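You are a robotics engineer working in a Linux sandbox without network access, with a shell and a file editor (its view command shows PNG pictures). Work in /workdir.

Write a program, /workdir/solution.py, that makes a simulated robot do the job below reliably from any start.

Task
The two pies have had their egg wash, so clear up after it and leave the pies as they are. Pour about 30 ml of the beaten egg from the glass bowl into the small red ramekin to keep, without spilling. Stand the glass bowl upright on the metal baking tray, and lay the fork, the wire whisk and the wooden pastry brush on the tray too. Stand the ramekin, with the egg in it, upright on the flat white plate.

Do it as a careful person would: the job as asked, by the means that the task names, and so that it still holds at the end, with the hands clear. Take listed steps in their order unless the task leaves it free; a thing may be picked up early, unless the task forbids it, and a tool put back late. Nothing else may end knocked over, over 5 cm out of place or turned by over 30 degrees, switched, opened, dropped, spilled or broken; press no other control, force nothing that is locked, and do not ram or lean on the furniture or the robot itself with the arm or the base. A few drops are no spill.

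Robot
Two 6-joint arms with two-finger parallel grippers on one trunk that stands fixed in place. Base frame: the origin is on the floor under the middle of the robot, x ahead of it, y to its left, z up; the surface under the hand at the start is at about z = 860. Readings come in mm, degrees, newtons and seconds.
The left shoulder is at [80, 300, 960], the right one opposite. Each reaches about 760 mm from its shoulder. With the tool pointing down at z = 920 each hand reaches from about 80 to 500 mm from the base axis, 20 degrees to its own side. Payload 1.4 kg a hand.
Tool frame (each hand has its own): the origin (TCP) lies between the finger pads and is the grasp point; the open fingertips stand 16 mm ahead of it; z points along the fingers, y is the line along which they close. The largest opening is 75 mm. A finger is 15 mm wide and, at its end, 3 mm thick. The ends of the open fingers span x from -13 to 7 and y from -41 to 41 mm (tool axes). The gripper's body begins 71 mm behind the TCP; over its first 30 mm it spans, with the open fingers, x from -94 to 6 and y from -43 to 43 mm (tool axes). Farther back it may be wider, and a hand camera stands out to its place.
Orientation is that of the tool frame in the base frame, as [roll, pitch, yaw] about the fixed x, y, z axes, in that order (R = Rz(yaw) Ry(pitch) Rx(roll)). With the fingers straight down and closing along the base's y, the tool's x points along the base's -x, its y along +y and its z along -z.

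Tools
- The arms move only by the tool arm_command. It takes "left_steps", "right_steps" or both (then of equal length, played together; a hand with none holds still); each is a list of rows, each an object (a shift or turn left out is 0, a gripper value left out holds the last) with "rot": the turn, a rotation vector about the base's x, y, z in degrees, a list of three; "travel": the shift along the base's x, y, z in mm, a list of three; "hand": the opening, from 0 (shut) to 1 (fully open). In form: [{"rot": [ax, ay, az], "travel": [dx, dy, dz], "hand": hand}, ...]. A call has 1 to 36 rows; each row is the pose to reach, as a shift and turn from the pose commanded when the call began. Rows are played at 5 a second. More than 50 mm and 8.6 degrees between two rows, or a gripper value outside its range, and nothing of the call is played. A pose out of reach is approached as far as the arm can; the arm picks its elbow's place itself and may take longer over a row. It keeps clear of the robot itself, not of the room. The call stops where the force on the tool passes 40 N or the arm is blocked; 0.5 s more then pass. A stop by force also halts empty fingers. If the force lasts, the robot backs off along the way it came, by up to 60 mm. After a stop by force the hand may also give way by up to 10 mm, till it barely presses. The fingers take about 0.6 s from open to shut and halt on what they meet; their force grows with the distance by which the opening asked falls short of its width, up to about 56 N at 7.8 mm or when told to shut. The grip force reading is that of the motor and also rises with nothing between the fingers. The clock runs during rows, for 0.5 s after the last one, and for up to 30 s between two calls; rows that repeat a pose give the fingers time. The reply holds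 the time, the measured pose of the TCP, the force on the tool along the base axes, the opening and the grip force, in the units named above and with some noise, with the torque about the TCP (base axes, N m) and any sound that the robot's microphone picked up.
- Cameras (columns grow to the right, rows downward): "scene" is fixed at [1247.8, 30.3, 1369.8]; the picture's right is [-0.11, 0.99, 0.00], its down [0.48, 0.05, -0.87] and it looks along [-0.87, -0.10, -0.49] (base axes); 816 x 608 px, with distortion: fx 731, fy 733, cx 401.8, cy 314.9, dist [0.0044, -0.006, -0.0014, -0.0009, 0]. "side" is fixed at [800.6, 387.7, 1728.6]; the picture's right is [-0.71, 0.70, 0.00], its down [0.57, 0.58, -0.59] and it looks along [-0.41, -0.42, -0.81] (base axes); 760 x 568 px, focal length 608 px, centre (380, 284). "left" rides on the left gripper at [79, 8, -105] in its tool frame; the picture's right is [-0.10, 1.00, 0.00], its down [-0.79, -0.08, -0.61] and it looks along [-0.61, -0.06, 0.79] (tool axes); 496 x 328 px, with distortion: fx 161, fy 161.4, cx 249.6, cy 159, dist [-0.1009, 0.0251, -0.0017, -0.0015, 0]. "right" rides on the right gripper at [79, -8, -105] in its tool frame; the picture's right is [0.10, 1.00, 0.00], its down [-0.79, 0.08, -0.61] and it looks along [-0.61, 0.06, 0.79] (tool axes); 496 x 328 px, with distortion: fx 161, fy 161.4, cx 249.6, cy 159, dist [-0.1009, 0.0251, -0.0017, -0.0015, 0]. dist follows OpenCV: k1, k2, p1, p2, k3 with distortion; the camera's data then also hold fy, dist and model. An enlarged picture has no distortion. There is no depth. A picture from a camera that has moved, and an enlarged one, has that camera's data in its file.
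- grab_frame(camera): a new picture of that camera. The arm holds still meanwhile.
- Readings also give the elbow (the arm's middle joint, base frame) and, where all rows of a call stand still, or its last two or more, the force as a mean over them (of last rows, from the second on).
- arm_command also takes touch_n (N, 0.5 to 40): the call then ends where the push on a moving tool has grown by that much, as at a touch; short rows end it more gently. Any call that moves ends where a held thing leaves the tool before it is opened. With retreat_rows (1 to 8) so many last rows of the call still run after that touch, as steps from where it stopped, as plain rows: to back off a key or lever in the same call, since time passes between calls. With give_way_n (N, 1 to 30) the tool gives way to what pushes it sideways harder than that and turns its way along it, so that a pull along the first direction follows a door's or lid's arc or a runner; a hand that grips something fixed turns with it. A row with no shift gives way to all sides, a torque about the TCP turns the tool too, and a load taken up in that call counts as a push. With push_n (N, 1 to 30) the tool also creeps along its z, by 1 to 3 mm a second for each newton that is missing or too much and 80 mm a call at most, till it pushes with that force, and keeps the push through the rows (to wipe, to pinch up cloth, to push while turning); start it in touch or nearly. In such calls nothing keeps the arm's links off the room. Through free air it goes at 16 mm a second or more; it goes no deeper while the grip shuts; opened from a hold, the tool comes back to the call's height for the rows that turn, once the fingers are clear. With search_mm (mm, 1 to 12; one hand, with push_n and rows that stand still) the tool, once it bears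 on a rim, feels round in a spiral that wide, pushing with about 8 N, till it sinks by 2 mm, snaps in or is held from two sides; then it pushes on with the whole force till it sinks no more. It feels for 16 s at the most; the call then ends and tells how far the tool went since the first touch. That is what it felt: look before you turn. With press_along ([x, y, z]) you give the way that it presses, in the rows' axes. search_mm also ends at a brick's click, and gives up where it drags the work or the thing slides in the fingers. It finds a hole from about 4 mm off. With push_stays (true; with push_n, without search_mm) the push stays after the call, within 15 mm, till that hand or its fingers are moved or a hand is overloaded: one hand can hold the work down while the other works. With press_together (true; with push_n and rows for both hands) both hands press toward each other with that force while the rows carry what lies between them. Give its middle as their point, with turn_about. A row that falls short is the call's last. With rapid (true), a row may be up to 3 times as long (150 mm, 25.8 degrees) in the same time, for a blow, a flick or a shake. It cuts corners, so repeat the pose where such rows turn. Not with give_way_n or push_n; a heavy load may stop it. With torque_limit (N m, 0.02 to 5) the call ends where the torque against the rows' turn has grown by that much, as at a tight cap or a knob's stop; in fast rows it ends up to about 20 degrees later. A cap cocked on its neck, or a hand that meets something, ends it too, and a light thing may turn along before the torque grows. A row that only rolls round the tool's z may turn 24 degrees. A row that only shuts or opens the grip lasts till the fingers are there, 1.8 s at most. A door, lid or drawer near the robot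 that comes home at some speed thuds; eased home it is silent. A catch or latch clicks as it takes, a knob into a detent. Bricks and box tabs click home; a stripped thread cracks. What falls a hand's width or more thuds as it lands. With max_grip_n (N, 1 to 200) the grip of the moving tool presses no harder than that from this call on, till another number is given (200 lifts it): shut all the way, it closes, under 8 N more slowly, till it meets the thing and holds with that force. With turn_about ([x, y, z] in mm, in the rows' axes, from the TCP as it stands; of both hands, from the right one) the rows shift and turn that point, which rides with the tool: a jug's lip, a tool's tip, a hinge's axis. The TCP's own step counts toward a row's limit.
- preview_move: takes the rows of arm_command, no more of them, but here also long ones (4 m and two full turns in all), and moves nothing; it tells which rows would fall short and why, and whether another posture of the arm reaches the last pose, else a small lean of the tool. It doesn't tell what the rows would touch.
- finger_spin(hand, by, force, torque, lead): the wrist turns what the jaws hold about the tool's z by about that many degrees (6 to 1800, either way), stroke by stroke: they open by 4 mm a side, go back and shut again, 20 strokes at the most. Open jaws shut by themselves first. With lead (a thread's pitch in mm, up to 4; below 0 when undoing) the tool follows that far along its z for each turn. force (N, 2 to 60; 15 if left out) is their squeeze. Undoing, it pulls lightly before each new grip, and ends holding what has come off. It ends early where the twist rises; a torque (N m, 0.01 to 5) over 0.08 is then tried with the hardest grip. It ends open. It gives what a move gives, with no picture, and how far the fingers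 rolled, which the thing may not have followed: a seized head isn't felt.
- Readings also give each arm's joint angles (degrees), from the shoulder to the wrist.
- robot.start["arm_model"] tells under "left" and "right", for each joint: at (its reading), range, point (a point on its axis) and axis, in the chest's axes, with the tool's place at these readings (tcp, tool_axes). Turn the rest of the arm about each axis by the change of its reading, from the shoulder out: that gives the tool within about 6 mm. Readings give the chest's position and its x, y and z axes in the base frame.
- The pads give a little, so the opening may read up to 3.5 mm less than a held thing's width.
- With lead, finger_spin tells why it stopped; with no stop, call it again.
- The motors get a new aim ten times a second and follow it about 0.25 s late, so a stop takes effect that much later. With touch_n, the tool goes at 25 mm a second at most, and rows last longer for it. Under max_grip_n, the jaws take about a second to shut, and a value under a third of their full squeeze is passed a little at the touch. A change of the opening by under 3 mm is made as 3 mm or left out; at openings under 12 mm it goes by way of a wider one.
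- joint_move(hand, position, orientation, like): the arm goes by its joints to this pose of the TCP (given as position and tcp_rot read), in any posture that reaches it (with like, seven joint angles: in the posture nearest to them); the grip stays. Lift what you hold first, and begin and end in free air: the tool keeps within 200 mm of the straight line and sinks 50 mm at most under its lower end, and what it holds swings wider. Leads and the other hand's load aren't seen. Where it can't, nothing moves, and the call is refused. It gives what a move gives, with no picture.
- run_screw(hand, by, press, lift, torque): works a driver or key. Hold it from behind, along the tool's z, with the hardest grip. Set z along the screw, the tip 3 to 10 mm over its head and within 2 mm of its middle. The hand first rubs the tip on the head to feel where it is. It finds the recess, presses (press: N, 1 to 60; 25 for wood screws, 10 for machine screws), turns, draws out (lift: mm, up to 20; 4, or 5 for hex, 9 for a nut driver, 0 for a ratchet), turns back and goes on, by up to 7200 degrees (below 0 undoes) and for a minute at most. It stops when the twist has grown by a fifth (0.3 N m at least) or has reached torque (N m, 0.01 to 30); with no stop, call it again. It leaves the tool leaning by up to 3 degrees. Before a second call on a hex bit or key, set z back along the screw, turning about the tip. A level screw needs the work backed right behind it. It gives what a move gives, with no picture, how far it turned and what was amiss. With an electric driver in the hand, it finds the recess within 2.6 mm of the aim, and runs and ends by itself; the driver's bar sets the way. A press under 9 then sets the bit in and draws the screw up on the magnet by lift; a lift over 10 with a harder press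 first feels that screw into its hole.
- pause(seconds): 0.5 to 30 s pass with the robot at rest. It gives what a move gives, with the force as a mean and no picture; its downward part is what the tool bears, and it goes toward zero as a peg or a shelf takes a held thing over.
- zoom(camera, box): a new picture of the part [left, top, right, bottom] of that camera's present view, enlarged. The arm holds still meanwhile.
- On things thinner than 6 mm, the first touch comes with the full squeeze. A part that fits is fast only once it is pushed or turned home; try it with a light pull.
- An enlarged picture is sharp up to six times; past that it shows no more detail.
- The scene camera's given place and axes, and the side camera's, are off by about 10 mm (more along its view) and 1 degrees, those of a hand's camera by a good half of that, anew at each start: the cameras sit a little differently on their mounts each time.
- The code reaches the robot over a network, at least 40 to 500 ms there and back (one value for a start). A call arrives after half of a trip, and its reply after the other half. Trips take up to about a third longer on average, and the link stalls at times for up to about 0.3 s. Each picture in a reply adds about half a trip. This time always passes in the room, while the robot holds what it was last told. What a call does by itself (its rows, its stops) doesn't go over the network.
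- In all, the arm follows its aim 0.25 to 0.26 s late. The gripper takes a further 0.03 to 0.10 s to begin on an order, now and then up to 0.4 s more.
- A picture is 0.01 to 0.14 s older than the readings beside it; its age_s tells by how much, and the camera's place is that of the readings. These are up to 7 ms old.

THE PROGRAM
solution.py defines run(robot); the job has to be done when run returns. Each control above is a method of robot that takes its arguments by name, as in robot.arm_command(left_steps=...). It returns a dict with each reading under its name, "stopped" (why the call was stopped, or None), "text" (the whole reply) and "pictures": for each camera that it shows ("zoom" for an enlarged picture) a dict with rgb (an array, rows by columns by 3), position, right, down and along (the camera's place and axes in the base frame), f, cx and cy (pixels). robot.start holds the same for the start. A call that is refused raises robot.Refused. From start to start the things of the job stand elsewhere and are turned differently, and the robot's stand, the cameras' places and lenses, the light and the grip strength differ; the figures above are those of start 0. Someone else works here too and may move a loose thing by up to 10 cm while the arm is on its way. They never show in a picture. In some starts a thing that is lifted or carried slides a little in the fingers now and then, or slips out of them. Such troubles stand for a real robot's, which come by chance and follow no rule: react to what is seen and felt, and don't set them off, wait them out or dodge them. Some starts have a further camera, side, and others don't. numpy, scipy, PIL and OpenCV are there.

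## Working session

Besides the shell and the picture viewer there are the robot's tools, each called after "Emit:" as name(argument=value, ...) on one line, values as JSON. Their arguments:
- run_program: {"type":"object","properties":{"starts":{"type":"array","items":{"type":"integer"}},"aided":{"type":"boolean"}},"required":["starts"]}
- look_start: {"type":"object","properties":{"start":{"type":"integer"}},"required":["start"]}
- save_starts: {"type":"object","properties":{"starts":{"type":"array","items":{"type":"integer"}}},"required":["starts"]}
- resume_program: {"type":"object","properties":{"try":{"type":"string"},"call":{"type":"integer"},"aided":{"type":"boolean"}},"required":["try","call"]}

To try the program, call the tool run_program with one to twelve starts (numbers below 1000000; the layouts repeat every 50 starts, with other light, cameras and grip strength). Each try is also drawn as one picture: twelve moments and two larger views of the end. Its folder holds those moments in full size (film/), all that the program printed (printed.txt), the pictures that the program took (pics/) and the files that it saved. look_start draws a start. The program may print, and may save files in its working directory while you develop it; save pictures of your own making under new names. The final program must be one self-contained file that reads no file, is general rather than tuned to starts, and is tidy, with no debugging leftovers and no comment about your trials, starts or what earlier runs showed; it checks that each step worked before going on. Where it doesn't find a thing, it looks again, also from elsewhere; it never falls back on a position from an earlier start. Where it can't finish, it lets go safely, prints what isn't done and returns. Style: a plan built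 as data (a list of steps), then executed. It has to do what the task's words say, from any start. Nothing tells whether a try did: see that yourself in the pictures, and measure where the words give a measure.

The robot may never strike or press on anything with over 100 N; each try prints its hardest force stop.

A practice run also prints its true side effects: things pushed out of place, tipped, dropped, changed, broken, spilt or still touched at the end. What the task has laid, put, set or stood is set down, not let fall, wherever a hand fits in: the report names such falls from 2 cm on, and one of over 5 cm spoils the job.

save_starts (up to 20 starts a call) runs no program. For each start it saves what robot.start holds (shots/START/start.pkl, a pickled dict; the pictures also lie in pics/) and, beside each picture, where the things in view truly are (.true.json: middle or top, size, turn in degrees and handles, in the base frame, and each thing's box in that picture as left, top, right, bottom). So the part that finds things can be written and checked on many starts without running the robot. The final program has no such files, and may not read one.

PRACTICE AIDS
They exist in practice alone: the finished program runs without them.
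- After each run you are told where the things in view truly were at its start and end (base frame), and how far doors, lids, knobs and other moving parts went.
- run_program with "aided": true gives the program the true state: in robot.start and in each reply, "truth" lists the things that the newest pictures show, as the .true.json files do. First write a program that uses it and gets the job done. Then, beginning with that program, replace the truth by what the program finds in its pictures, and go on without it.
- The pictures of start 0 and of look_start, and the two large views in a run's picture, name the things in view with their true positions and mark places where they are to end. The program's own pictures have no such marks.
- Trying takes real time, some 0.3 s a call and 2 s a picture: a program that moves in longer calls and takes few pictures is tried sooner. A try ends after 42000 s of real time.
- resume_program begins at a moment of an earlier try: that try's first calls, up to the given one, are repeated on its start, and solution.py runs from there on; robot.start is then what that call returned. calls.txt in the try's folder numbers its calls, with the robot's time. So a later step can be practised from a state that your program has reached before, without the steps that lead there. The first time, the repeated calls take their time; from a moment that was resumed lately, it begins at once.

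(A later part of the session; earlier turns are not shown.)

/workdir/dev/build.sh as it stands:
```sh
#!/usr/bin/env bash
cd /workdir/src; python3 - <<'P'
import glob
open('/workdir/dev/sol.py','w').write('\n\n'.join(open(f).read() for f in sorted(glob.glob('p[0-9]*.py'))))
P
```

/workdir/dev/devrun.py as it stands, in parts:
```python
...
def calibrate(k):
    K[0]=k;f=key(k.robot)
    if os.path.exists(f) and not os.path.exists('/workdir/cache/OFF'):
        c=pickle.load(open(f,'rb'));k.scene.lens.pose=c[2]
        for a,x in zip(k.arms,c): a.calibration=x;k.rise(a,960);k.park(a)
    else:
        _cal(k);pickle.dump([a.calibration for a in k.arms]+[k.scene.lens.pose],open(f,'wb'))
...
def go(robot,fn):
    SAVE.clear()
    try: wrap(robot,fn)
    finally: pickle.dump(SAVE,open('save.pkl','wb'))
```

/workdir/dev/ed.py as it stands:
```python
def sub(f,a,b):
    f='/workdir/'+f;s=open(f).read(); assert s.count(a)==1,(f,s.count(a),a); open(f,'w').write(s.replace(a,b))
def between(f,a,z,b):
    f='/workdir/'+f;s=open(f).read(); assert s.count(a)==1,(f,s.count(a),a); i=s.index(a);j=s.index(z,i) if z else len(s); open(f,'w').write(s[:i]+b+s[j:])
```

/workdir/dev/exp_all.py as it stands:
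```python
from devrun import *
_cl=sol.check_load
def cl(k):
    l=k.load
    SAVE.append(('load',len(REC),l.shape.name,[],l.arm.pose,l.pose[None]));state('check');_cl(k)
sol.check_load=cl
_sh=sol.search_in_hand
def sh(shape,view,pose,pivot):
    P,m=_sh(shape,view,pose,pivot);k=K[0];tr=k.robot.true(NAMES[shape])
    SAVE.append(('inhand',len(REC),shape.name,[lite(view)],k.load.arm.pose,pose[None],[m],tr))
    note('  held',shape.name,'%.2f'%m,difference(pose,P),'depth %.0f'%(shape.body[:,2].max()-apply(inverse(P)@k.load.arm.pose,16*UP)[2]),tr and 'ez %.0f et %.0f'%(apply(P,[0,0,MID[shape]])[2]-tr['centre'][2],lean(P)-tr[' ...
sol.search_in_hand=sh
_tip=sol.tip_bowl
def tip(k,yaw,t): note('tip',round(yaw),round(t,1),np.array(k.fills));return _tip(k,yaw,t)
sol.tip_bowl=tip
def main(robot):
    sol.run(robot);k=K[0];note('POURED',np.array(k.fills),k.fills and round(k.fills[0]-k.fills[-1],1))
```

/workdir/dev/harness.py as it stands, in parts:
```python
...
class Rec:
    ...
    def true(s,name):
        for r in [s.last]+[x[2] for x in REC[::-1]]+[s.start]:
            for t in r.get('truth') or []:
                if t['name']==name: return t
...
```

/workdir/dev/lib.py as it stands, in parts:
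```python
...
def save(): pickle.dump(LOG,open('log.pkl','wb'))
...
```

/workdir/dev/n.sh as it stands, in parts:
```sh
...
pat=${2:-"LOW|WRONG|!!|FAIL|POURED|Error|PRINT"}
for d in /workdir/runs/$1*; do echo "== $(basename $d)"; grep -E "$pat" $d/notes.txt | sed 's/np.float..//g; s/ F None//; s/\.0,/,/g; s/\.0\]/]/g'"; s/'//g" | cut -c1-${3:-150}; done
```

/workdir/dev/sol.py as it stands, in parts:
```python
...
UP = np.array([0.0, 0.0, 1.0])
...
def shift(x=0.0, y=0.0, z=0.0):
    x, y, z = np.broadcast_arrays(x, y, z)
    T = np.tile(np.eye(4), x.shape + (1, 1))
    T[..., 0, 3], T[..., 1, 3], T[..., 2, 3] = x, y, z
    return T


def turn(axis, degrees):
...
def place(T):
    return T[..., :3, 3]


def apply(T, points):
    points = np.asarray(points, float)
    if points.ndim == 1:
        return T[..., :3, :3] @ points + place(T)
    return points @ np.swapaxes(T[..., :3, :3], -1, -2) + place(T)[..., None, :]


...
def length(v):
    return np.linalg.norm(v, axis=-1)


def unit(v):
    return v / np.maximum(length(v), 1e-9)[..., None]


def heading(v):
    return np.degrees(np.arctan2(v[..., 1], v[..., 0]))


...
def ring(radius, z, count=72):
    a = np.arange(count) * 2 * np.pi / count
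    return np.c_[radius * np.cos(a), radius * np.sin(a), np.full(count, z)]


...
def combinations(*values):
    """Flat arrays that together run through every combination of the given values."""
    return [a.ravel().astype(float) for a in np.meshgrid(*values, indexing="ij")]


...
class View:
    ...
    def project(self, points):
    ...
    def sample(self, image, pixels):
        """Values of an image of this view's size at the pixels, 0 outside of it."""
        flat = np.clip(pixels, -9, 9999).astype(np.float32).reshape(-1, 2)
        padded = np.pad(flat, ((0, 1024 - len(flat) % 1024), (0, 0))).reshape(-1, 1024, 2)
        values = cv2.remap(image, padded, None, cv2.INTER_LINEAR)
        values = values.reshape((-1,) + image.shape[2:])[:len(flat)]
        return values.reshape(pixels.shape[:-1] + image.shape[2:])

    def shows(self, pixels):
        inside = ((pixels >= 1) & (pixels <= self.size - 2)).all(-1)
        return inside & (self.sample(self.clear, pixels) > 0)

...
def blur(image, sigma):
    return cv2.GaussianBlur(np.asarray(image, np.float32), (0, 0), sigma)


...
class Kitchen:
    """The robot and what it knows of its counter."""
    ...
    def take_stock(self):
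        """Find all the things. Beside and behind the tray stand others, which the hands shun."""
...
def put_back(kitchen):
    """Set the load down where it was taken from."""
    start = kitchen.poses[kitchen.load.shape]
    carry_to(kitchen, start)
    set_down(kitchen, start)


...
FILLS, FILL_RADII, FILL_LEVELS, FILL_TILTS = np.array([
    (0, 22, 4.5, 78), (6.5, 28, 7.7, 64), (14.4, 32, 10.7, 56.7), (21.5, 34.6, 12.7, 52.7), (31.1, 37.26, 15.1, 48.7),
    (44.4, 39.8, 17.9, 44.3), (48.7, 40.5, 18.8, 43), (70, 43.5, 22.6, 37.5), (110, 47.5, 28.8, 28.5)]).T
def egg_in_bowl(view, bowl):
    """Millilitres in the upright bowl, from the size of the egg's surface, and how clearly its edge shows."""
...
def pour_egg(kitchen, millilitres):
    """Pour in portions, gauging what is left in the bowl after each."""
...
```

```bash
cd /workdir && python3 -c "
import json
d=json.load(open('shots/0/pics/000_scene.true.json'))
for t in (d if isinstance(d,list) else d.get('things',d)):
    if any(k in str(t.get('name')) for k in ('bowl','ramekin')): print(t)
"; cd dev; python3 t_ml.py 016 017; grep -E "tip|egg|POURED" ../runs/017_start2/notes.txt ../runs/017_start14/notes.txt ../runs/017_start18/notes.txt| cut -c1-200; cat harness.py | head -60
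```

```text
{'name': 'glass bowl', 'centre': [421.0, 217.0, 887.0], 'size': [114.0, 112.0, 55.0], 'yaw': 90.0, 'tilt': 0, 'foot_top_z': [860.0, 915.0], 'box': [593, 282, 692, 352]}
{'name': 'ramekin', 'centre': [530.0, 120.0, 883.0], 'size': [90.0, 88.0, 46.0], 'yaw': 90.0, 'tilt': 0, 'foot_top_z': [860.0, 906.0], 'box': [529, 334, 611, 410]}
016_start10 el 39 az -13 first 54.6 gauge 30.4 level 33.1 ml
016_start12 el 39 az 12 first 47.0 gauge 29.9 level 35.7 ml
016_start13 el 40 az -23 first 51.4 gauge 30.1 level 31.0 ml
/016_start2 el 42 az 38 first 47.4 gauge 29.6 level 39.9 ml
/016_start4 el 39 az -21 first 46.1 gauge 33.7 level 35.5 ml
/016_start6 el 28 az -52 first 59.5 gauge 30.4 level 33.8 ml
/016_start9 el 22 az -56 first 45.7 gauge 30.3 level None
017_start14 el 24 az -51 first 56.7 gauge 30.3 level 35.2 ml
017_start15 el 37 az 28 first 46.8 gauge 30.3 level 38.5 ml
017_start17 el 42 az -16 first 58.1 gauge 28.5 level 27.7 ml
017_start18 el 29 az 8 first 47.4 gauge 29.8 level 39.9 ml
017_start19 el 26 az -22 first 55.2 gauge 29.6 level 36.0 ml
/017_start2 el 42 az 38 first 47.4 gauge 29.3 level 37.6 ml
017_start20 el 26 az -38 first 47.2 gauge 30.7 level 37.1 ml
017_start41 el 31 az -41 first 45.9 gauge 30.3 level 56.9 ml
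../runs/017_start2/notes.txt:[39] egg (np.float64(47.424250869045785), np.float32(0.50709265))
../runs/017_start2/notes.txt:[39] tip -20 50.0 [47.4]
../runs/017_start2/notes.txt:[53] egg (np.float64(27.95255053690917), np.float32(0.5014512))
../runs/017_start2/notes.txt:[53] tip -20 55.0 [47.4 28. ]
../runs/017_start2/notes.txt:[66] egg (np.float64(18.080731083168125), np.float32(0.5013897))
../runs/017_start2/notes.txt:[195] POURED [47.4 28.  18.1] 29.3
../runs/017_start14/notes.txt:[80] egg (np.float64(56.70236902986784), np.float32(0.48766395))
../runs/017_start14/notes.txt:[80] tip -18 46.7 [56.7]
../runs/017_start14/notes.txt:[94] egg (np.float64(38.61041107871718), np.float32(0.5573897))
../runs/017_start14/notes.txt:[94] tip -18 51.0 [56.7 38.6]
../runs/017_start14/notes.txt:[107] egg (np.float64(26.360287336297702), np.float32(0.5310188))
../runs/017_start14/notes.txt:[233] POURED [56.7 38.6 26.4] 30.3
../runs/017_start18/notes.txt:[101] egg (np.float64(47.37515314506905), np.float32(0.5116506))
../runs/017_start18/notes.txt:[101] tip -19 50.0 [47.4]
../runs/017_start18/notes.txt:[115] egg (np.float64(28.53142764786852), np.float32(0.65408057))
../runs/017_start18/notes.txt:[115] tip -19 55.3 [47.4 28.5]
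../runs/017_start18/notes.txt:[128] egg (np.float64(17.59312843003029), np.float32(0.61924976))
../runs/017_start18/notes.txt:[624] POURED [47.4 28.5 17.6] 29.8
"""dev-only: records calls, replies and notes"""
import pickle,sys,time,traceback,numpy as np,cv2
np.set_printoptions(suppress=True,precision=1,linewidth=200)
REC=[];NOTE=[]
def note(*a): NOTE.append(f'[{len(REC)}] '+' '.join(str(x) for x in a))
def slim(r):
    r=dict(r)
    r['pictures']={k:dict(p,rgb=cv2.imencode('.png',p['rgb'])[1]) for k,p in (r.get('pictures') or {}).items()}
    return r
def fat(r):
    r=dict(r)
    r['pictures']={k:dict(p,rgb=cv2.imdecode(p['rgb'],1)) for k,p in (r.get('pictures') or {}).items()}
    return r
class Rec:
    def __init__(s,robot): s.r=robot;s.start=robot.start;s.Refused=robot.Refused;s.last=robot.start
    def __getattr__(s,n):
        def f(**kw):
            r=getattr(s.r,n)(**kw); REC.append((n,kw,slim(r))); s.last=r
            if r.get('stopped') or 'out of reach' in r['text'] or 'sound' in r['text'] or 'heard' in r['text']:
                note('!!',n,r.get('stopped'),[l for l in r['text'].split('\n') if 'reach' in l or 'sound' in l or 'heard' in l])
            return r
        return f
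    def true(s,name):
        for r in [s.last]+[x[2] for x in REC[::-1]]+[s.start]:
            for t in r.get('truth') or []:
                if t['name']==name: return t
def wrap(robot,fn):
    REC.clear();NOTE.clear()
    try: fn(Rec(robot))
    except Exception: 
        note(traceback.format_exc()); print(traceback.format_exc()[-120:])
    finally:
        pickle.dump((slim(robot.start),REC),open('rec.pkl','wb')); open('notes.txt','w').write('\n'.join(NOTE)+'\n')
class Replay:
    class Refused(Exception): pass
        st,s.rec=pickle.load(open(path+'/rec.pkl','rb')); s.start=fat(st); s.i=0; s.last=s.start
    def __getattr__(s,n):
        def f(**kw):
            m,k,r=s.rec[s.i]; s.i+=1
            assert m==n and k.get('camera')==kw.get('camera'),('replay diverged',s.i,m,n)
            s.last=r; REC.append((m,k,r))
            return fat(r)
        return f
    true=Rec.true
```

```bash
cd /workdir && cat > dev/exp_spill.py <<'E'
from exp_all import *
_pp=sol.pouring_poses
def pp(ramekin,yaw,tilts):
    return _pp(shift(*apply(turn('z',yaw),[0,75,25]))@ramekin,yaw,tilts)
sol.pouring_poses=pp
def main(robot):
    k=Kitchen(robot);k.calibrate();k.take_stock()
    sol.pour_egg(k,30)
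    print('fills',np.round(k.fills,1),round(k.fills[0]-k.fills[-1],1))
    sol.put_back(k)
E
cat > solution.py <<'E'
import sys; sys.path.insert(0,'/workdir/dev')
import devrun, exp_spill as m
def run(robot): devrun.go(robot,m.main)
E
ls cache | head -30
```

```text
1011.3_-536.8.pkl
1148.5_-517.0.pkl
1163.6_497.8.pkl
1165.8_-449.1.pkl
1172.4_-545.6.pkl
1192.6_-308.2.pkl
1246.7_3.6.pkl
1247.8_30.3.pkl
1248.0_-48.5.pkl
1262.4_15.0.pkl
1298.5_-89.2.pkl
1305.0_-270.8.pkl
1315.8_239.5.pkl
1336.7_-432.9.pkl
1340.1_-127.0.pkl
1341.9_689.6.pkl
1349.5_-72.3.pkl
1393.0_-701.8.pkl
1430.7_546.5.pkl
1505.6_339.1.pkl
srch
```

Emit:
run_program(starts=[2], aided=true)

```text
start 2: the program ran to its end; ended at 140 s after 76 calls; force stops 0; side effects: spilled 28 ml or g; something was spilt; picture: runs/018_start2/film.png
truly, at the start (base frame, mm): glass bowl middle [391.0, 293.0, 887.0], turned 176.0 degrees; ramekin middle [508.0, 135.0, 883.0], turned -26.0 degrees; baking sheet top [620.0, -152.0, 864.0], turned -89.0 degrees; fork middle [352.0, -92.0, 866.0], turned -90.0 degrees; whisk middle [440.0, -150.0, 887.0], turned 90.0 degrees; pastry brush middle [371.0, 101.0, 869.0], turned -87.0 degrees; side plate middle [750.0, 160.0, 870.0], turned 90.0 degrees; rolling pin middle [659.0, 330.0, 881.0], turned -15.0 degrees; flour bag middle [627.0, -421.0, 946.0], turned 134.0 degrees; baking tray middle [620.0, -152.0, 869.0], turned -89.0 degrees; dough ball middle [588.0, -533.0, 884.0]; frying pan middle [721.0, 645.0, 903.0], turned 70.0 degrees; pastry trimmings middle [712.0, -506.0, 876.0]
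truly, at the end (base frame, mm): glass bowl middle [389.0, 293.0, 887.0], turned 175.0 degrees; ramekin middle [508.0, 135.0, 883.0], turned -26.0 degrees; baking sheet top [620.0, -152.0, 864.0], turned -89.0 degrees; fork middle [352.0, -92.0, 866.0], turned -90.0 degrees; whisk middle [440.0, -150.0, 887.0], turned 90.0 degrees; pastry brush middle [371.0, 101.0, 869.0], turned -87.0 degrees; side plate middle [750.0, 160.0, 870.0], turned 90.0 degrees; rolling pin middle [659.0, 330.0, 881.0], turned -15.0 degrees; frying pan middle [721.0, 645.0, 903.0], turned 70.0 degrees
truly, parts that move: hob power key slides from 0 (shut) to 2 (open) mm: -0 at the start, -0 to -0 on the way, -0 at the end
fills [47.9 28.9 17.6] 30.3
```

Emit:
run_program(starts=[17,18,14,9,25], aided=true)

```text
start 17: the program ran to its end; ended at 141 s after 77 calls; force stops 0; side effects: spilled 28 ml or g; something was spilt; picture: runs/019_start17/film.png
truly, at the start (base frame, mm): glass bowl middle [421.0, 217.0, 887.0], turned 90.0 degrees; ramekin middle [530.0, 120.0, 883.0], turned 90.0 degrees; baking sheet top [580.0, -150.0, 864.0], turned 90.0 degrees; fork middle [317.0, -155.0, 866.0], turned 104.0 degrees; whisk middle [390.0, -150.0, 887.0], turned 90.0 degrees; pastry brush middle [321.0, 101.0, 869.0], turned -87.0 degrees; side plate middle [700.0, 160.0, 870.0], turned 90.0 degrees; flour bag middle [577.0, -421.0, 946.0], turned 134.0 degrees; rolling pin middle [609.0, 330.0, 881.0], turned -15.0 degrees; baking tray middle [580.0, -150.0, 869.0], turned 90.0 degrees; dough ball middle [538.0, -533.0, 884.0]; pastry trimmings middle [662.0, -506.0, 876.0]
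truly, at the end (base frame, mm): glass bowl middle [417.0, 217.0, 887.0], turned 88.0 degrees; ramekin middle [530.0, 120.0, 883.0], turned 90.0 degrees; baking sheet top [580.0, -150.0, 864.0], turned 90.0 degrees; fork middle [317.0, -155.0, 866.0], turned 104.0 degrees; whisk middle [390.0, -150.0, 887.0], turned 90.0 degrees; pastry brush middle [321.0, 101.0, 869.0], turned -87.0 degrees; side plate middle [700.0, 160.0, 870.0], turned 90.0 degrees; rolling pin middle [609.0, 330.0, 881.0], turned -15.0 degrees; flour bag middle [577.0, -421.0, 946.0], turned 134.0 degrees; frying pan middle [671.0, 645.0, 903.0], turned 70.0 degrees
fills [57.7 40.2 25.8] 31.8

start 18: the program ran to its end; ended at 166 s after 88 calls; force stops 0; side effects: spilled 27 ml or g; something was spilt; picture: runs/019_start18/film.png
truly, at the start (base frame, mm): glass bowl middle [471.0, 217.0, 887.0], turned 90.0 degrees; ramekin middle [580.0, 120.0, 883.0], turned 90.0 degrees; baking sheet top [630.0, -150.0, 864.0], turned 90.0 degrees; fork middle [352.0, -151.0, 866.0], turned 90.0 degrees; whisk middle [432.0, -97.0, 887.0], turned -90.0 degrees; pastry brush middle [371.0, 101.0, 869.0], turned -87.0 degrees; side plate middle [750.0, 160.0, 870.0], turned 90.0 degrees; flour bag middle [627.0, -421.0, 946.0], turned 134.0 degrees; baking tray middle [630.0, -150.0, 869.0], turned 90.0 degrees; dough ball middle [588.0, -533.0, 884.0]; rolling pin middle [659.0, 330.0, 881.0], turned -15.0 degrees; pastry trimmings middle [712.0, -506.0, 876.0]
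truly, at the end (base frame, mm): glass bowl middle [472.0, 216.0, 887.0], turned 89.0 degrees; ramekin middle [580.0, 120.0, 883.0], turned 90.0 degrees; baking sheet top [630.0, -150.0, 864.0], turned 90.0 degrees; fork middle [352.0, -151.0, 866.0], turned 90.0 degrees; whisk middle [432.0, -97.0, 887.0], turned -90.0 degrees; pastry brush middle [371.0, 101.0, 869.0], turned -87.0 degrees; side plate middle [750.0, 160.0, 870.0], turned 90.0 degrees; rolling pin middle [659.0, 330.0, 881.0], turned -15.0 degrees; frying pan middle [721.0, 645.0, 903.0], turned 70.0 degrees
fills [49.2 31.6 20. ] 29.3

start 14: the program ran to its end; ended at 176 s after 160 calls; force stops 0; side effects: spilled 27 ml or g; something was spilt; picture: runs/019_start14/film.png
truly, at the start (base frame, mm): glass bowl middle [418.0, 177.0, 887.0], turned -3.0 degrees; ramekin middle [536.0, 147.0, 883.0], turned 89.0 degrees; baking sheet top [580.0, -150.0, 864.0], turned 90.0 degrees; fork middle [313.0, -186.0, 866.0], turned -95.0 degrees; whisk middle [390.0, -150.0, 887.0], turned 90.0 degrees; pastry brush middle [321.0, 101.0, 869.0], turned -87.0 degrees; side plate middle [700.0, 160.0, 870.0], turned 90.0 degrees; dough ball middle [538.0, -533.0, 884.0]; flour bag middle [577.0, -421.0, 946.0], turned 134.0 degrees; rolling pin middle [609.0, 330.0, 881.0], turned -15.0 degrees; pastry trimmings middle [662.0, -506.0, 876.0]; baking tray middle [580.0, -150.0, 869.0], turned 90.0 degrees; frying pan middle [671.0, 645.0, 903.0], turned 70.0 degrees
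truly, at the end (base frame, mm): glass bowl middle [421.0, 175.0, 887.0], turned -5.0 degrees; ramekin middle [536.0, 147.0, 883.0], turned 89.0 degrees; baking sheet top [580.0, -150.0, 864.0], turned 90.0 degrees; fork middle [313.0, -186.0, 866.0], turned -95.0 degrees; whisk middle [390.0, -150.0, 887.0], turned 90.0 degrees; pastry brush middle [321.0, 101.0, 869.0], turned -87.0 degrees; side plate middle [700.0, 160.0, 870.0], turned 90.0 degrees; rolling pin middle [609.0, 330.0, 881.0], turned -15.0 degrees; flour bag middle [577.0, -421.0, 946.0], turned 134.0 degrees; baking tray middle [580.0, -150.0, 869.0], turned 90.0 degrees; dough ball middle [538.0, -533.0, 884.0]; frying pan middle [671.0, 645.0, 903.0], turned 70.0 degrees
fills [59.  41.6 28.5] 30.6

start 9: the program ran to its end; ended at 159 s after 76 calls; force stops 0; side effects: spilled 29 ml or g; something was spilt; picture: runs/019_start9/film.png
truly, at the start (base frame, mm): glass bowl middle [346.0, 287.0, 887.0], turned -175.0 degrees; ramekin middle [530.0, 120.0, 883.0], turned 90.0 degrees; baking sheet top [580.0, -150.0, 864.0], turned 90.0 degrees; fork middle [320.0, -135.0, 866.0], turned 90.0 degrees; whisk middle [393.0, -139.0, 887.0], turned -90.0 degrees; pastry brush middle [321.0, 101.0, 869.0], turned -87.0 degrees; side plate middle [700.0, 160.0, 870.0], turned 90.0 degrees; rolling pin middle [609.0, 330.0, 881.0], turned -15.0 degrees; flour bag middle [577.0, -421.0, 946.0], turned 134.0 degrees; baking tray middle [580.0, -150.0, 869.0], turned 90.0 degrees; dough ball middle [538.0, -533.0, 884.0]; frying pan middle [671.0, 645.0, 903.0], turned 70.0 degrees; pastry trimmings middle [662.0, -506.0, 876.0]
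truly, at the end (base frame, mm): glass bowl middle [347.0, 288.0, 887.0], turned -175.0 degrees; ramekin middle [530.0, 120.0, 883.0], turned 90.0 degrees; baking sheet top [580.0, -150.0, 864.0], turned 90.0 degrees; fork middle [320.0, -135.0, 866.0], turned 90.0 degrees; whisk middle [393.0, -139.0, 887.0], turned -90.0 degrees; pastry brush middle [321.0, 101.0, 869.0], turned -87.0 degrees; side plate middle [700.0, 160.0, 870.0], turned 90.0 degrees; rolling pin middle [609.0, 330.0, 881.0], turned -15.0 degrees; flour bag middle [577.0, -421.0, 946.0], turned 134.0 degrees; frying pan middle [671.0, 645.0, 903.0], turned 70.0 degrees
fills [45.4 26.4 15.7] 29.7

start 25: the program ran to its end; ended at 193 s after 115 calls; force stops 0; side effects: spilled 28 ml or g; something was spilt; picture: runs/019_start25/film.png
truly, at the start (base frame, mm): glass bowl middle [421.0, 217.0, 887.0], turned 90.0 degrees; ramekin middle [542.0, 132.0, 883.0], turned -2.0 degrees; baking sheet top [580.0, -150.0, 864.0], turned 90.0 degrees; fork middle [306.0, -101.0, 866.0], turned -91.0 degrees; whisk middle [368.0, -189.0, 887.0], turned 89.0 degrees; pastry brush middle [321.0, 101.0, 869.0], turned -87.0 degrees; side plate middle [700.0, 160.0, 870.0], turned 90.0 degrees; flour bag middle [577.0, -421.0, 946.0], turned 134.0 degrees; baking tray middle [580.0, -150.0, 869.0], turned 90.0 degrees; dough ball middle [538.0, -533.0, 884.0]; rolling pin middle [609.0, 330.0, 881.0], turned -15.0 degrees; pastry trimmings middle [662.0, -506.0, 876.0]; meat pie middle [820.0, -270.0, 881.0], turned 90.0 degrees
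truly, at the end (base frame, mm): glass bowl middle [422.0, 216.0, 887.0], turned 90.0 degrees; ramekin middle [542.0, 132.0, 883.0], turned -2.0 degrees; baking sheet top [580.0, -150.0, 864.0], turned 90.0 degrees; fork middle [306.0, -101.0, 866.0], turned -91.0 degrees; whisk middle [368.0, -189.0, 887.0], turned 89.0 degrees; pastry brush middle [321.0, 101.0, 869.0], turned -87.0 degrees; side plate middle [700.0, 160.0, 870.0], turned 90.0 degrees; rolling pin middle [609.0, 330.0, 881.0], turned -15.0 degrees; frying pan middle [671.0, 645.0, 903.0], turned 70.0 degrees; flour bag middle [577.0, -421.0, 946.0], turned 134.0 degrees
fills [52.1 35.1  0. ] 52.1
```

```bash
cd /workdir && cat > dev/t_egg.py <<'E'
import sys,pickle,glob; sys.path.insert(0,'/workdir/dev')
from sol import *
np.set_printoptions(suppress=True,precision=2,linewidth=200)
rows=[]
for d in sorted(g for r in sys.argv[1:] for g in glob.glob('/workdir/runs/'+r)):
    S=[s for s in pickle.load(open(d+'/save.pkl','rb')) if s[0]=='egg'];ims=[];out=[]
    for s in S[:4]:
        v,P=s[2],s[3];im=v.rgb.copy()
        c,_=cv2.findContours(1-v.clear,cv2.RETR_LIST,cv2.CHAIN_APPROX_NONE);cv2.drawContours(im,c,-1,(0,255,0),1)
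        r=egg_in_bowl(v,P);out.append('%.1f(%.2f)'%r[:2])
        ims.append(cv2.resize(im,(400,300),interpolation=cv2.INTER_AREA))
    if not S: continue
    ray=unit(place(v.pose)-place(P))
    print(d[-11:],'el %.0f az %.0f'%(np.degrees(np.arcsin(ray[2])),heading(ray)),[round(float(s[4][0]),1) for s in S],out)
    rows.append(np.hstack(ims+[ims[0]*0]*(3-len(ims)))[:,:1200])
cv2.imwrite('/workdir/view/m.png',np.vstack(rows[:4])[...,::-1])
E
python3 dev/t_egg.py 019_start25 017_start2 017_start14
```

```text
017_start14 el 20 az -47 [56.7, 38.6, 26.4] ['56.7(0.49)', '38.6(0.56)', '26.4(0.53)']
/017_start2 el 31 az 27 [47.4, 28.0, 18.1] ['47.4(0.51)', '28.0(0.50)', '18.1(0.50)']
019_start25 el 30 az 39 [52.1, 35.1, 0.0] ['52.1(0.34)', '35.1(0.37)', '0.0(0.23)']
```

View /workdir/view/m.png

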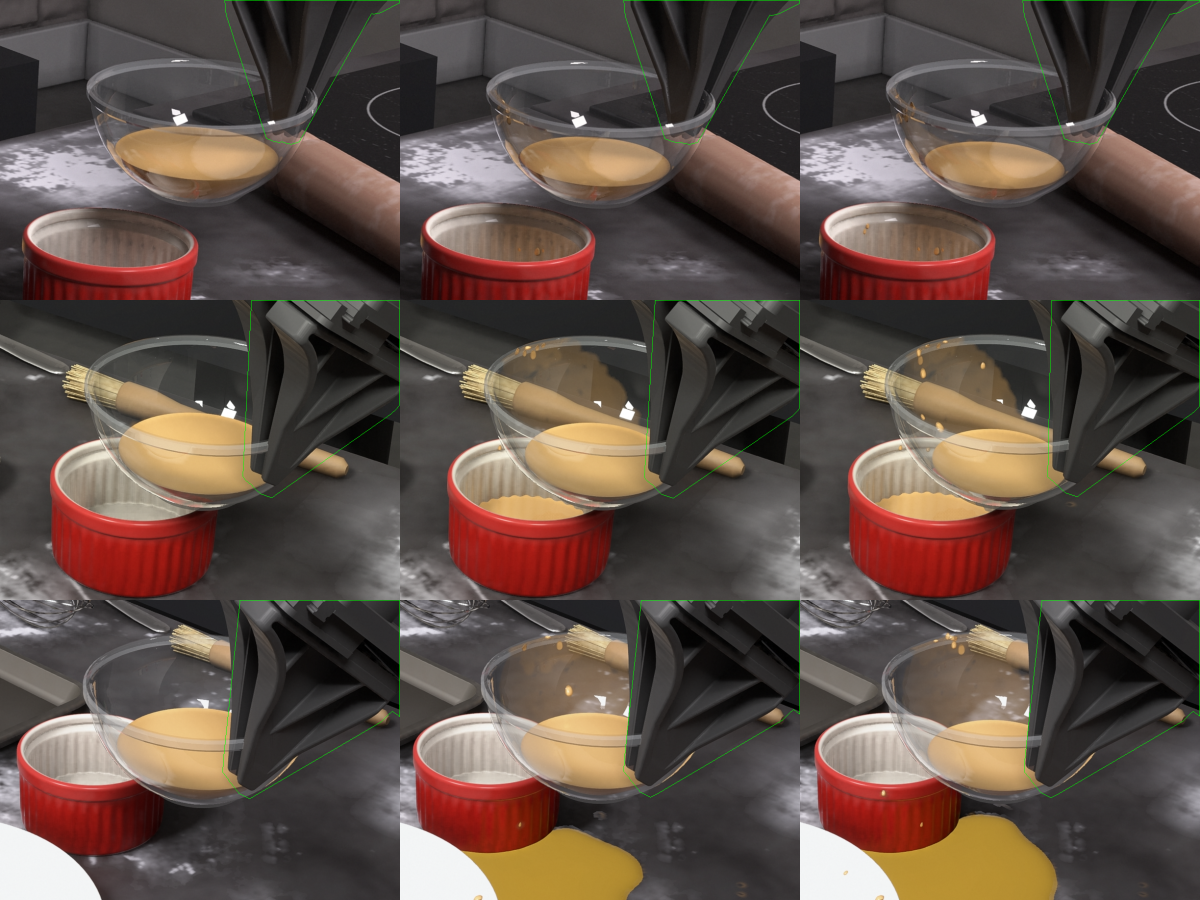

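```bash
cd /workdir && cp -r src src_bak19 && cat > /tmp/e.py <<'E'
import sys; sys.path.insert(0,'/workdir/dev')
from ed import *
f='src/p7_steps.py'
between(f,'    (0, 22, 4.5, 78)','\n\n\ndef egg_in_bowl','''    (0, 22, 4.5, 78), (7, 28, 7.7, 64), (15.3, 32, 10.7, 56.7), (22.5, 34.6, 12.7, 52.7), (31.8, 37.26, 15.1, 48.7),
    (43.9, 39.8, 17.9, 44.3), (47.6, 40.5, 18.8, 43), (66, 43.5, 22.6, 37.5), (104, 47.5, 28.8, 28.5)]).T''')
between(f,'def egg_in_bowl','def gauge_bowl','''def egg_in_bowl(view, bowl):
    """Millilitres in the upright bowl, from the size of the egg's surface, and how clearly its edge shows."""
    eggy = blur(view.rgb, 1.0) @ np.float32(EGGY)
    best, spokes = np.array([0.0, 0.0, 35.0]), ring(1, 0, 90)
    for step, count, gap in ((1.5, 9, 2.0), (0.5, 4, 1.0), (0.1, 6, 0.4)):
        tried = best + np.array(combinations(*[step * np.arange(-count, count + 1)] * 3)).T
        centres = apply(bowl, np.outer(np.interp(tried[:, 2], FILL_RADII, FILL_LEVELS), UP)) + tried * [1, 1, 0]
        inside, outside = (view.project(centres[:, None] + (tried[:, 2:, None] + off) * spokes) for off in (-gap, gap))
        contrasts = (view.sample(eggy, inside) - view.sample(eggy, outside)) * view.shows(outside)
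        scores = np.tanh(contrasts / 60).mean(1)
        best = tried[scores.argmax()]
    found = centres[scores.argmax()] - place(view.pose)
    radius = best[2] * length(found - best * [1, 1, 0]) / length(found)
    return np.interp(radius, FILL_RADII, FILLS), scores.max()


''')
E
python3 /tmp/e.py; bash dev/build.sh; cat > dev/t_egg2.py <<'E'
import sys,pickle,glob; sys.path.insert(0,'/workdir/dev')
import sol
from sol import *
TRUE={'018_start2':28,'019_start17':28,'019_start18':27,'019_start14':27,'019_start9':29,'019_start25':28}
for d in sorted(g for r in ['016','017','018','019'] for g in glob.glob('/workdir/runs/'+r+'*')):
    S=[s for s in pickle.load(open(d+'/save.pkl','rb')) if s[0]=='egg'];out=[]
    for E in ([1,1,-1],[.5,2,-2],[0,3,-2.6]):
        sol.EGGY=E;r=np.array([egg_in_bowl(s[2],s[3]) for s in S])
        out.append('%4.1f %4.1f d %4.1f c %.2f'%(r[0,0],r[-1,0],r[0,0]-r[-1,0],r[:,1].min()))
    print(d[-11:],TRUE.get(d.split('/')[-1],'  '),' | '.join(out))
E
python3 dev/t_egg2.py
```

```text
016_start10    52.7 25.1 d 27.6 c 0.72 | 52.7 25.5 d 27.3 c 0.71 | 52.7 25.5 d 27.2 c 0.72
016_start12    46.1 18.0 d 28.1 c 0.58 | 46.1 18.0 d 28.1 c 0.61 | 46.1 18.0 d 28.1 c 0.64
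016_start13    49.9 22.3 d 27.6 c 0.71 | 49.9 22.3 d 27.6 c 0.72 | 49.9 22.3 d 27.6 c 0.73
/016_start2    47.1 18.5 d 28.6 c 0.42 | 47.1 18.5 d 28.6 c 0.45 | 47.1 18.5 d 28.6 c 0.47
/016_start4    45.3 13.2 d 32.2 c 0.76 | 45.3 13.2 d 32.1 c 0.73 | 45.3 13.2 d 32.1 c 0.74Traceback (most recent call last):
  File "/workdir/dev/t_egg2.py", line 9, in <module>
    out.append('%4.1f %4.1f d %4.1f c %.2f'%(r[0,0],r[-1,0],r[0,0]-r[-1,0],r[:,1].min()))
                                             ~^^^^^
IndexError: too many indices for array: array is 1-dimensional, but 2 were indexed
```

```bash
cd /workdir && sed -i 's/^    for E in/    if not S: continue\n    for E in/' dev/t_egg2.py && python3 dev/t_egg2.py | tail -16; cat dev/t_plan.py | head -40
```

```text
/016_start6    56.9 29.9 d 27.1 c 0.62 | 56.3 29.9 d 26.4 c 0.64 | 56.3 29.9 d 26.4 c 0.66
/016_start9    45.1 16.4 d 28.7 c 0.50 | 45.1 16.4 d 28.7 c 0.49 | 45.1 16.4 d 28.7 c 0.51
017_start14    54.5 27.2 d 27.3 c 0.49 | 55.9 27.2 d 28.7 c 0.49 | 55.9 27.2 d 28.7 c 0.50
017_start15    46.5 17.2 d 29.3 c 0.40 | 45.9 17.2 d 28.8 c 0.42 | 45.9 17.2 d 28.8 c 0.43
017_start17    55.1 30.4 d 24.7 c 0.68 | 55.1 30.4 d 24.7 c 0.68 | 55.1 30.4 d 24.7 c 0.69
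017_start18    48.6 18.5 d 30.0 c 0.56 | 48.6 18.5 d 30.0 c 0.51 | 48.6 18.5 d 30.0 c 0.51
017_start19    53.2 26.4 d 26.8 c 0.65 | 53.2 26.8 d 26.4 c 0.61 | 53.2 26.8 d 26.4 c 0.61
/017_start2    46.5 19.0 d 27.5 c 0.45 | 46.5 19.0 d 27.5 c 0.46 | 46.5 19.0 d 27.5 c 0.47
017_start20    46.4 17.5 d 28.9 c 0.46 | 46.4 17.5 d 28.9 c 0.51 | 46.4 17.5 d 28.9 c 0.52
017_start41    46.4 16.6 d 29.8 c 0.54 | 46.4 16.9 d 29.5 c 0.56 | 46.4 16.9 d 29.5 c 0.60
/018_start2 28 47.4 18.2 d 29.2 c 0.58 | 46.9 18.2 d 28.7 c 0.55 | 46.9 18.2 d 28.7 c 0.57
019_start14 27 56.5 29.2 d 27.3 c 0.57 | 56.5 29.6 d 26.9 c 0.51 | 56.5 29.6 d 26.9 c 0.51
019_start17 28 55.3 26.7 d 28.7 c 0.64 | 54.7 26.7 d 28.0 c 0.66 | 55.3 26.3 d 29.0 c 0.69
019_start18 27 48.1 20.9 d 27.1 c 0.71 | 48.1 20.9 d 27.1 c 0.65 | 48.1 20.9 d 27.1 c 0.65
019_start25 28 51.2 25.1 d 26.1 c 0.32 | 51.2 25.1 d 26.1 c 0.35 | 51.2 25.1 d 26.1 c 0.37
/019_start9 29 44.8 16.6 d 28.1 c 0.50 | 44.8 16.6 d 28.1 c 0.46 | 44.8 16.6 d 28.1 c 0.47
import sys,pickle; sys.path.insert(0,'/workdir/dev')
from t_srch import *; from harness import *
import devrun
def kitchen_at(run,call):
    r=Replay('/workdir/runs/'+run);k=Kitchen(r)
    c=pickle.load(open(devrun.key(r),'rb'));k.scene.lens.pose=c[2]
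    for a,x in zip(k.arms,c):
        a.calibration=x
        for n,kw,rep in r.rec[:call]:
            if n=='arm_command': a.read(rep);a.stay()
    s=[s for s in pickle.load(open('/workdir/runs/'+run+'/save.pkl','rb')) if s[0]=='search' and s[1]<=call][-1]
    k.poses={SH[n]:p for n,p in s[8].items()}
    return k
if __name__=='__main__':
    k=kitchen_at(sys.argv[1],int(sys.argv[2]));arm=k.arms[0];g=GRIPS[RAMEKIN]
    for s,p in k.poses.items(): print(s.name,place(p))
    relief=k.relief(arm,RAMEKIN);ends,ec=places_on_plate(k,RAMEKIN,arm)
    starts=k.poses[RAMEKIN]@turn('z',np.arange(0,360,10))
    for h,hc in zip(g.holds,g.costs):
        e=effort(arm,relief,ends@h,30,40);i=(e+ec).argmin()
        print(round(180-lean(h)),np.sign(h[1,3]),'start %.1f end %.1f off %.0f'%(effort(arm,relief,starts@h,30,70).min(),e[i],12*ec[i]**.5),'cam low',apply(h,hand_points(30))[:,2].min().round(),'room',arm.room(ends[i]@h).round())
def with_load(k,run,call):
    s=[s for s in pickle.load(open('/workdir/runs/'+run+'/save.pkl','rb')) if s[0] in('inhand','load') and s[1]<=call][-1]
    arm=min(k.arms,key=lambda a:length(place(a.pose)-place(s[4])))
    k.load=Load(SH[s[2]],arm,inverse(s[5][0])@s[4]);return arm
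def shun(k):
    tray, cells = apply(k.poses[TRAY], TRAY.body), Relief.GRID.points(TABLE_Z).reshape(-1, 3)
    beside = (cells[:, 0] > tray[:, 0].min() + 25) & (cells[:, 1] < tray[:, 1].min() - 8)
    behind = (cells[:, 0] > tray[:, 0].max()) & (cells[:, 1] < tray[:, 1].max())
    k.shunned = np.vstack([cells[beside] + 180 * UP, cells[behind] + 50 * UP])
```

```bash
cd /workdir && grep -E "whisk|PRINT|!!" runs/017_start18/notes.txt | grep -v "move" | sed 's/np.float..//g; s/ F None//; s/\.0,/,/g; s/\.0\]/]/g'"; s/'//g" | cut -c1-135 | head -70
```

```text
[64] search whisk 2 hand 11160 [0.45, 0.45, 0.42] LOW [ 428.3 -100.8  879.6] -91 err 5  19s
[79] search whisk 1 hand 5640 [0.57, 0.52, 0.47]  [428.7 -96.3 879.6] -90 err 4  2s
[83] search whisk 2 hand 5640 [0.54, 0.51, 0.47]  [428.4 -96.1 879.6] -90 err 4  3s
[166] choose whisk right cost 2.2 lean 45/45 end [ 628.9 -204.4  883.6] -135 room 14 2s
[170] search whisk 1 hand 400 [0.31, 0.29, 0.27] LOW [427.3 -89.6 879.6] -87 err 13  0s
[181] search whisk 1 hand 2116 [0.5, 0.47, 0.46]  [430.6 -96.1 879.6] -89 err 4  1s
[185] search whisk 2 hand 2116 [0.61, 0.53, 0.53]  [430.6 -95.6 879.6] -89 err 4  3s
[185] choose whisk right cost 2.2 lean 45/45 end [ 628.9 -204.4  883.6] -135 room 14 2s
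[189] search whisk 1 hand 420 [0.32, 0.32, 0.29] LOW [427.8 -90.3 879.6] -87 err 12  0s
[192] search whisk 1 hand 400 [0.32, 0.29, 0.27] LOW [429.3 -83.5 879.6] -90 err 16  0s
[201]    check whisk open 0.0 lag [-1.1 -1.7 -1.2] F [3.9, 2.5, 0.4] lean 4 (err, [-12, -6, 18], tilt, 72, z, 881.0)
[201] PRINT Trouble: the whisk is not in the hand.
[212] search whisk 1 scene 64 [0.4, 0.39, 0.35] LOW [ 415.9 -101.8  879.6] -114 err 26 WRONG 0s
[213] search whisk 1 scene 2116 [0.33, 0.32, 0.27] LOW [ 415.3 -101.9  879.6] -115 err 27 WRONG 1s
[223] search whisk 1 hand 2116 [0.56, 0.52, 0.41]  [434.1 -83.8 879.6] -108 err 21  1s
[230] search whisk 2 hand 2116 [0.52, 0.5, 0.35]  [433.6 -83.5 879.6] -108 err 20  2s
[231] choose whisk right cost 2.2 lean 45/45 end [ 629.1 -204.4  883.6] -135 room 14 1s
[237] search whisk 1 hand 400 [0.37, 0.36, 0.32] LOW [430.8 -83.7 879.6] -110 err 18  0s
[242] search whisk 1 hand 420 [0.3, 0.3, 0.29] LOW [437.7 -68.7 879.6] -109 err 27 WRONG 0s
[253] search whisk 1 hand 2116 [0.6, 0.46, 0.46]  [434.6 -83.1 879.6] -109 err 18  1s
[260] search whisk 2 hand 2116 [0.59, 0.41, 0.41]  [434.3 -83.3 879.6] -109 err 18  2s
[260] choose whisk right cost 2.7 lean 45/45 end [ 629.1 -204.4  883.6] -135 room 14 1s
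[266] search whisk 1 hand 400 [0.38, 0.38, 0.37] LOW [430.  -85.4 879.6] -110 err 18  0s
[271] search whisk 1 hand 400 [0.32, 0.31, 0.3] LOW [429.6 -84.1 879.6] -112 err 14  0s
[281]    check whisk open 0.0 lag [2.6 2.  3.6] F [2.9, 1, 6.4] lean 3 (err, [-15, -9, 22], tilt, 72, z, 881.0)
[281] PRINT Trouble: the whisk is not in the hand.
[283] !! arm_command None ["right hand out of reach, approached as far as the arm can: row 1 (row 1: the arm cant take that pose from t
[283] PRINT Trouble: the right hand was stopped on its way.
[284] choose whisk right cost 2.2 lean 45/45 end [ 628.9 -204.4  883.6] -135 room 14 1s
[291] search whisk 1 hand 420 [0.34, 0.32, 0.29] LOW [453.5 -50.9 879.6] -110 err 32 WRONG 0s
[302] search whisk 1 hand 2116 [0.53, 0.47, 0.45]  [447.1 -72.4 879.6] -108 err 19  1s
[309] search whisk 2 hand 2116 [0.53, 0.43, 0.43]  [447.2 -72.6 879.6] -108 err 19  2s
[309] choose whisk right cost 4.2 lean 45/45 end [ 628.9 -204.4  883.6] -135 room 14 1s
[317] search whisk 1 hand 400 [0.35, 0.33, 0.32] LOW [447.  -63.8 879.6] -110 err 22  0s
[323] search whisk 1 hand 400 [0.28, 0.28, 0.27] LOW [434.6 -81.6 879.6] -111 err 23 WRONG 0s
[334] search whisk 1 hand 2116 [0.53, 0.47, 0.43]  [448.  -67.5 879.6] -110 err 19  1s
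[341] search whisk 2 hand 2116 [0.52, 0.51, 0.42]  [447.  -74.5 879.6] -109 err 18  2s
[341] choose whisk right cost 8.2 lean 45/45 end [ 628.9 -204.4  883.6] -135 room 14 1s
[348] search whisk 1 hand 400 [0.3, 0.29, 0.29] LOW [446.5 -65.4 879.6] -110 err 21  0s
[359] search whisk 1 hand 2116 [0.53, 0.43, 0.42]  [448.9 -63.1 879.6] -110 err 21  1s
[366] search whisk 2 hand 2116 [0.52, 0.51, 0.41]  [447.1 -74.6 879.6] -109 err 18  2s
[366] choose whisk right cost 8.2 lean 45/45 end [ 628.9 -204.4  883.6] -135 room 14 1s
[373] search whisk 1 hand 400 [0.29, 0.29, 0.29] LOW [448.2 -62.2 879.6] -109 err 24 WRONG 0s
[384] search whisk 1 hand 2116 [0.54, 0.49, 0.42]  [449.  -63.6 879.6] -110 err 21  1s
[391] search whisk 2 hand 2116 [0.52, 0.52, 0.43]  [447.4 -73.7 879.6] -109 err 18  2s
[391] PRINT Trouble: the whisk could not be made out from close by.
[400] search whisk 1 scene 64 [0.36, 0.34, 0.32] LOW [434.8 -85.5 879.6] -113 err 19  0s
[402] choose whisk right cost 4.2 lean 45/45 end [ 628.9 -204.4  883.6] -135 room 14 1s
[409] search whisk 1 hand 400 [0.32, 0.32, 0.29] LOW [455.4 -46.4 879.6] -107 err 40 WRONG 0s
[420] search whisk 1 hand 2162 [0.52, 0.49, 0.46]  [447.9 -66.9 879.6] -109 err 20  1s
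[427] search whisk 2 hand 2162 [0.53, 0.49, 0.42]  [447.4 -72.7 879.6] -108 err 19  2s
[427] choose whisk right cost 4.2 lean 45/45 end [ 628.9 -204.4  883.6] -135 room 14 1s
[434] search whisk 1 hand 400 [0.35, 0.33, 0.3] LOW [447.8 -64.2 879.6] -110 err 21  0s
[440] search whisk 1 hand 400 [0.29, 0.28, 0.27] LOW [448.4 -57.9 879.6] -112 err 23 WRONG 0s
[451] search whisk 1 hand 2116 [0.53, 0.42, 0.42]  [449.1 -62.9 879.6] -110 err 22  1s
[457] search whisk 2 hand 2116 [0.55, 0.39, 0.39]  [448.  -68.3 879.6] -110 err 19  2s
[457] choose whisk right cost 8.2 lean 45/45 end [ 628.9 -204.4  883.6] -135 room 14 1s
[464] search whisk 1 hand 400 [0.3, 0.3, 0.29] LOW [448.7 -57.4 879.6] -111 err 25 WRONG 0s
[475] search whisk 1 hand 2116 [0.51, 0.45, 0.44]  [448.2 -67.9 879.6] -109 err 19  1s
[482] search whisk 2 hand 2116 [0.53, 0.52, 0.41]  [447.3 -73.3 879.6] -109 err 18  2s
[482] choose whisk right cost 4.2 lean 45/45 end [ 628.9 -204.4  883.6] -135 room 14 1s
[489] search whisk 1 hand 400 [0.32, 0.31, 0.3] LOW [451.4 -54.5 879.6] -109 err 31 WRONG 0s
[500] search whisk 1 hand 2162 [0.53, 0.48, 0.46]  [448.2 -66.2 879.6] -109 err 21  1s
[507] search whisk 2 hand 2162 [0.52, 0.41, 0.37]  [447.5 -72.8 879.6] -108 err 19  2s
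[507] PRINT Trouble: the whisk could not be made out from close by.
[516] search whisk 1 scene 64 [0.39, 0.35, 0.34] LOW [426.3 -93.4 879.6] -115 err 29 WRONG 0s
[518] choose whisk right cost 4.2 lean 45/45 end [ 628.9 -204.5  883.6] -135 room 14 1s
[525] search whisk 1 hand 400 [0.32, 0.31, 0.31] LOW [444.8 -72.5 879.6] -109 err 20  0s
[531] search whisk 1 hand 400 [0.33, 0.28, 0.27] LOW [444.1 -73.5 879.6] -109 err 20  0s
[541]    check whisk open 19.1 lag [ 5.9 -5.4 -4.4] F [-1.6, -4.4, 5.6] lean 5 (err, [-19, -26, -9], tilt, 77, z, 903.0)
```

```bash
cd /workdir && grep -h "!!" runs/01[5-9]*/notes.txt | cut -c1-420; cat dev/t_calls.py | head -20; python3 dev/t_calls.py 017_start18 279 285 2>&1 | cut -c1-260
```

```text
[194] !! arm_command stopped in row 7 (left hand): the held thing left the tool; the commanded pose is now the measured one []
[135] !! arm_command stopped in row 6 (right hand): the held thing left the tool; the commanded pose is now the measured one []
[283] !! arm_command None ["right hand out of reach, approached as far as the arm can: row 1 (row 1: the arm can't take that pose from this posture; short by 0.0 mm and 4.0 degrees)"]
import sys; sys.path.insert(0,'/workdir/dev')
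from harness import *
run,a,b=sys.argv[1],int(sys.argv[2]),int(sys.argv[3]);names=sys.argv[4:]
st,rec=pickle.load(open(f'/workdir/runs/{run}/rec.pkl','rb'))
for i in range(a,min(b,len(rec))):
    n,kw,r=rec[i];h='left' if 'left_steps' in kw else 'right' if 'right_steps' in kw else None
    tr=[(t['name'][:5],[int(x) for x in t['centre']],t.get('yaw'),t.get('tilt')) for t in r.get('truth') or [] if any(x in t['name'] for x in names)]
    print(i+1,n[:5],h and (h[0],len(kw[h+'_steps']),r['clock'],r[h+'_position'],r[h+'_opening'],r[h+'_force']) or kw.get('camera'),*tr)
280 arm_c ('r', 2, 453.9, [450.5, -28.0, 908.0], 0.0, [-3.0, -0.8, 4.0])
281 arm_c ('r', 2, 455.1, [450.4, -28.0, 907.8], 0.0, [2.9, 1.0, 6.4])
282 pause None
283 arm_c ('r', 3, 458.6, [450.7, -27.6, 909.7], 12.1, [-1.2, 0.9, 1.3])
284 zoom scene
285 arm_c ('r', 5, 462.6, [434.3, -62.3, 926.6], 75.1, [0.8, 0.7, -1.6])
```

```bash
cd /workdir && grep -h "!!" runs/00*/notes.txt runs/01[0-4]*/notes.txt 2>/dev/null| cut -c1-330 | head -12; grep -rh "out of reach" runs/00*/calls.txt | head -5 | cut -c1-300
```

```text
[1] !! arm_command None ['left hand out of reach, approached as far as the arm can: row 5 (row 5: joint 4 at its end (1 is at the shoulder); short by 12.0 mm and 0.0 degrees)']
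[36] !! arm_command None ['left hand out of reach, approached as far as the arm can: row 17 (row 17: the arm would meet the other arm; short by 21.0 mm and 3.0 degrees)']
[192] !! arm_command None ['left hand out of reach, approached as far as the arm can: row 1 (row 1: the arm would meet the other arm; short by 6.0 mm and 2.0 degrees)']
[202] !! arm_command None ['left hand out of reach, approached as far as the arm can: row 2 (row 2: the arm would meet the other arm; short by 7.0 mm and 3.0 degrees)']
[215] !! arm_command None ['left hand out of reach, approached as far as the arm can: row 7 (row 7: the arm would meet the other arm; short by 4.0 mm and 3.0 degrees)']
[226] !! arm_command None ['left hand out of reach, approached as far as the arm can: row 2 (row 2: the arm would meet the other arm; short by 5.0 mm and 3.0 degrees)']
[1] !! arm_command None ['left hand out of reach, approached as far as the arm can: row 5 (row 5: joint 4 at its end (1 is at the shoulder); short by 8.0 mm and 0.0 degrees)']
[1] !! arm_command None ['left hand out of reach, approached as far as the arm can: row 5 (row 5: joint 4 at its end (1 is at the shoulder); short by 8.0 mm and 0.0 degrees)']
```

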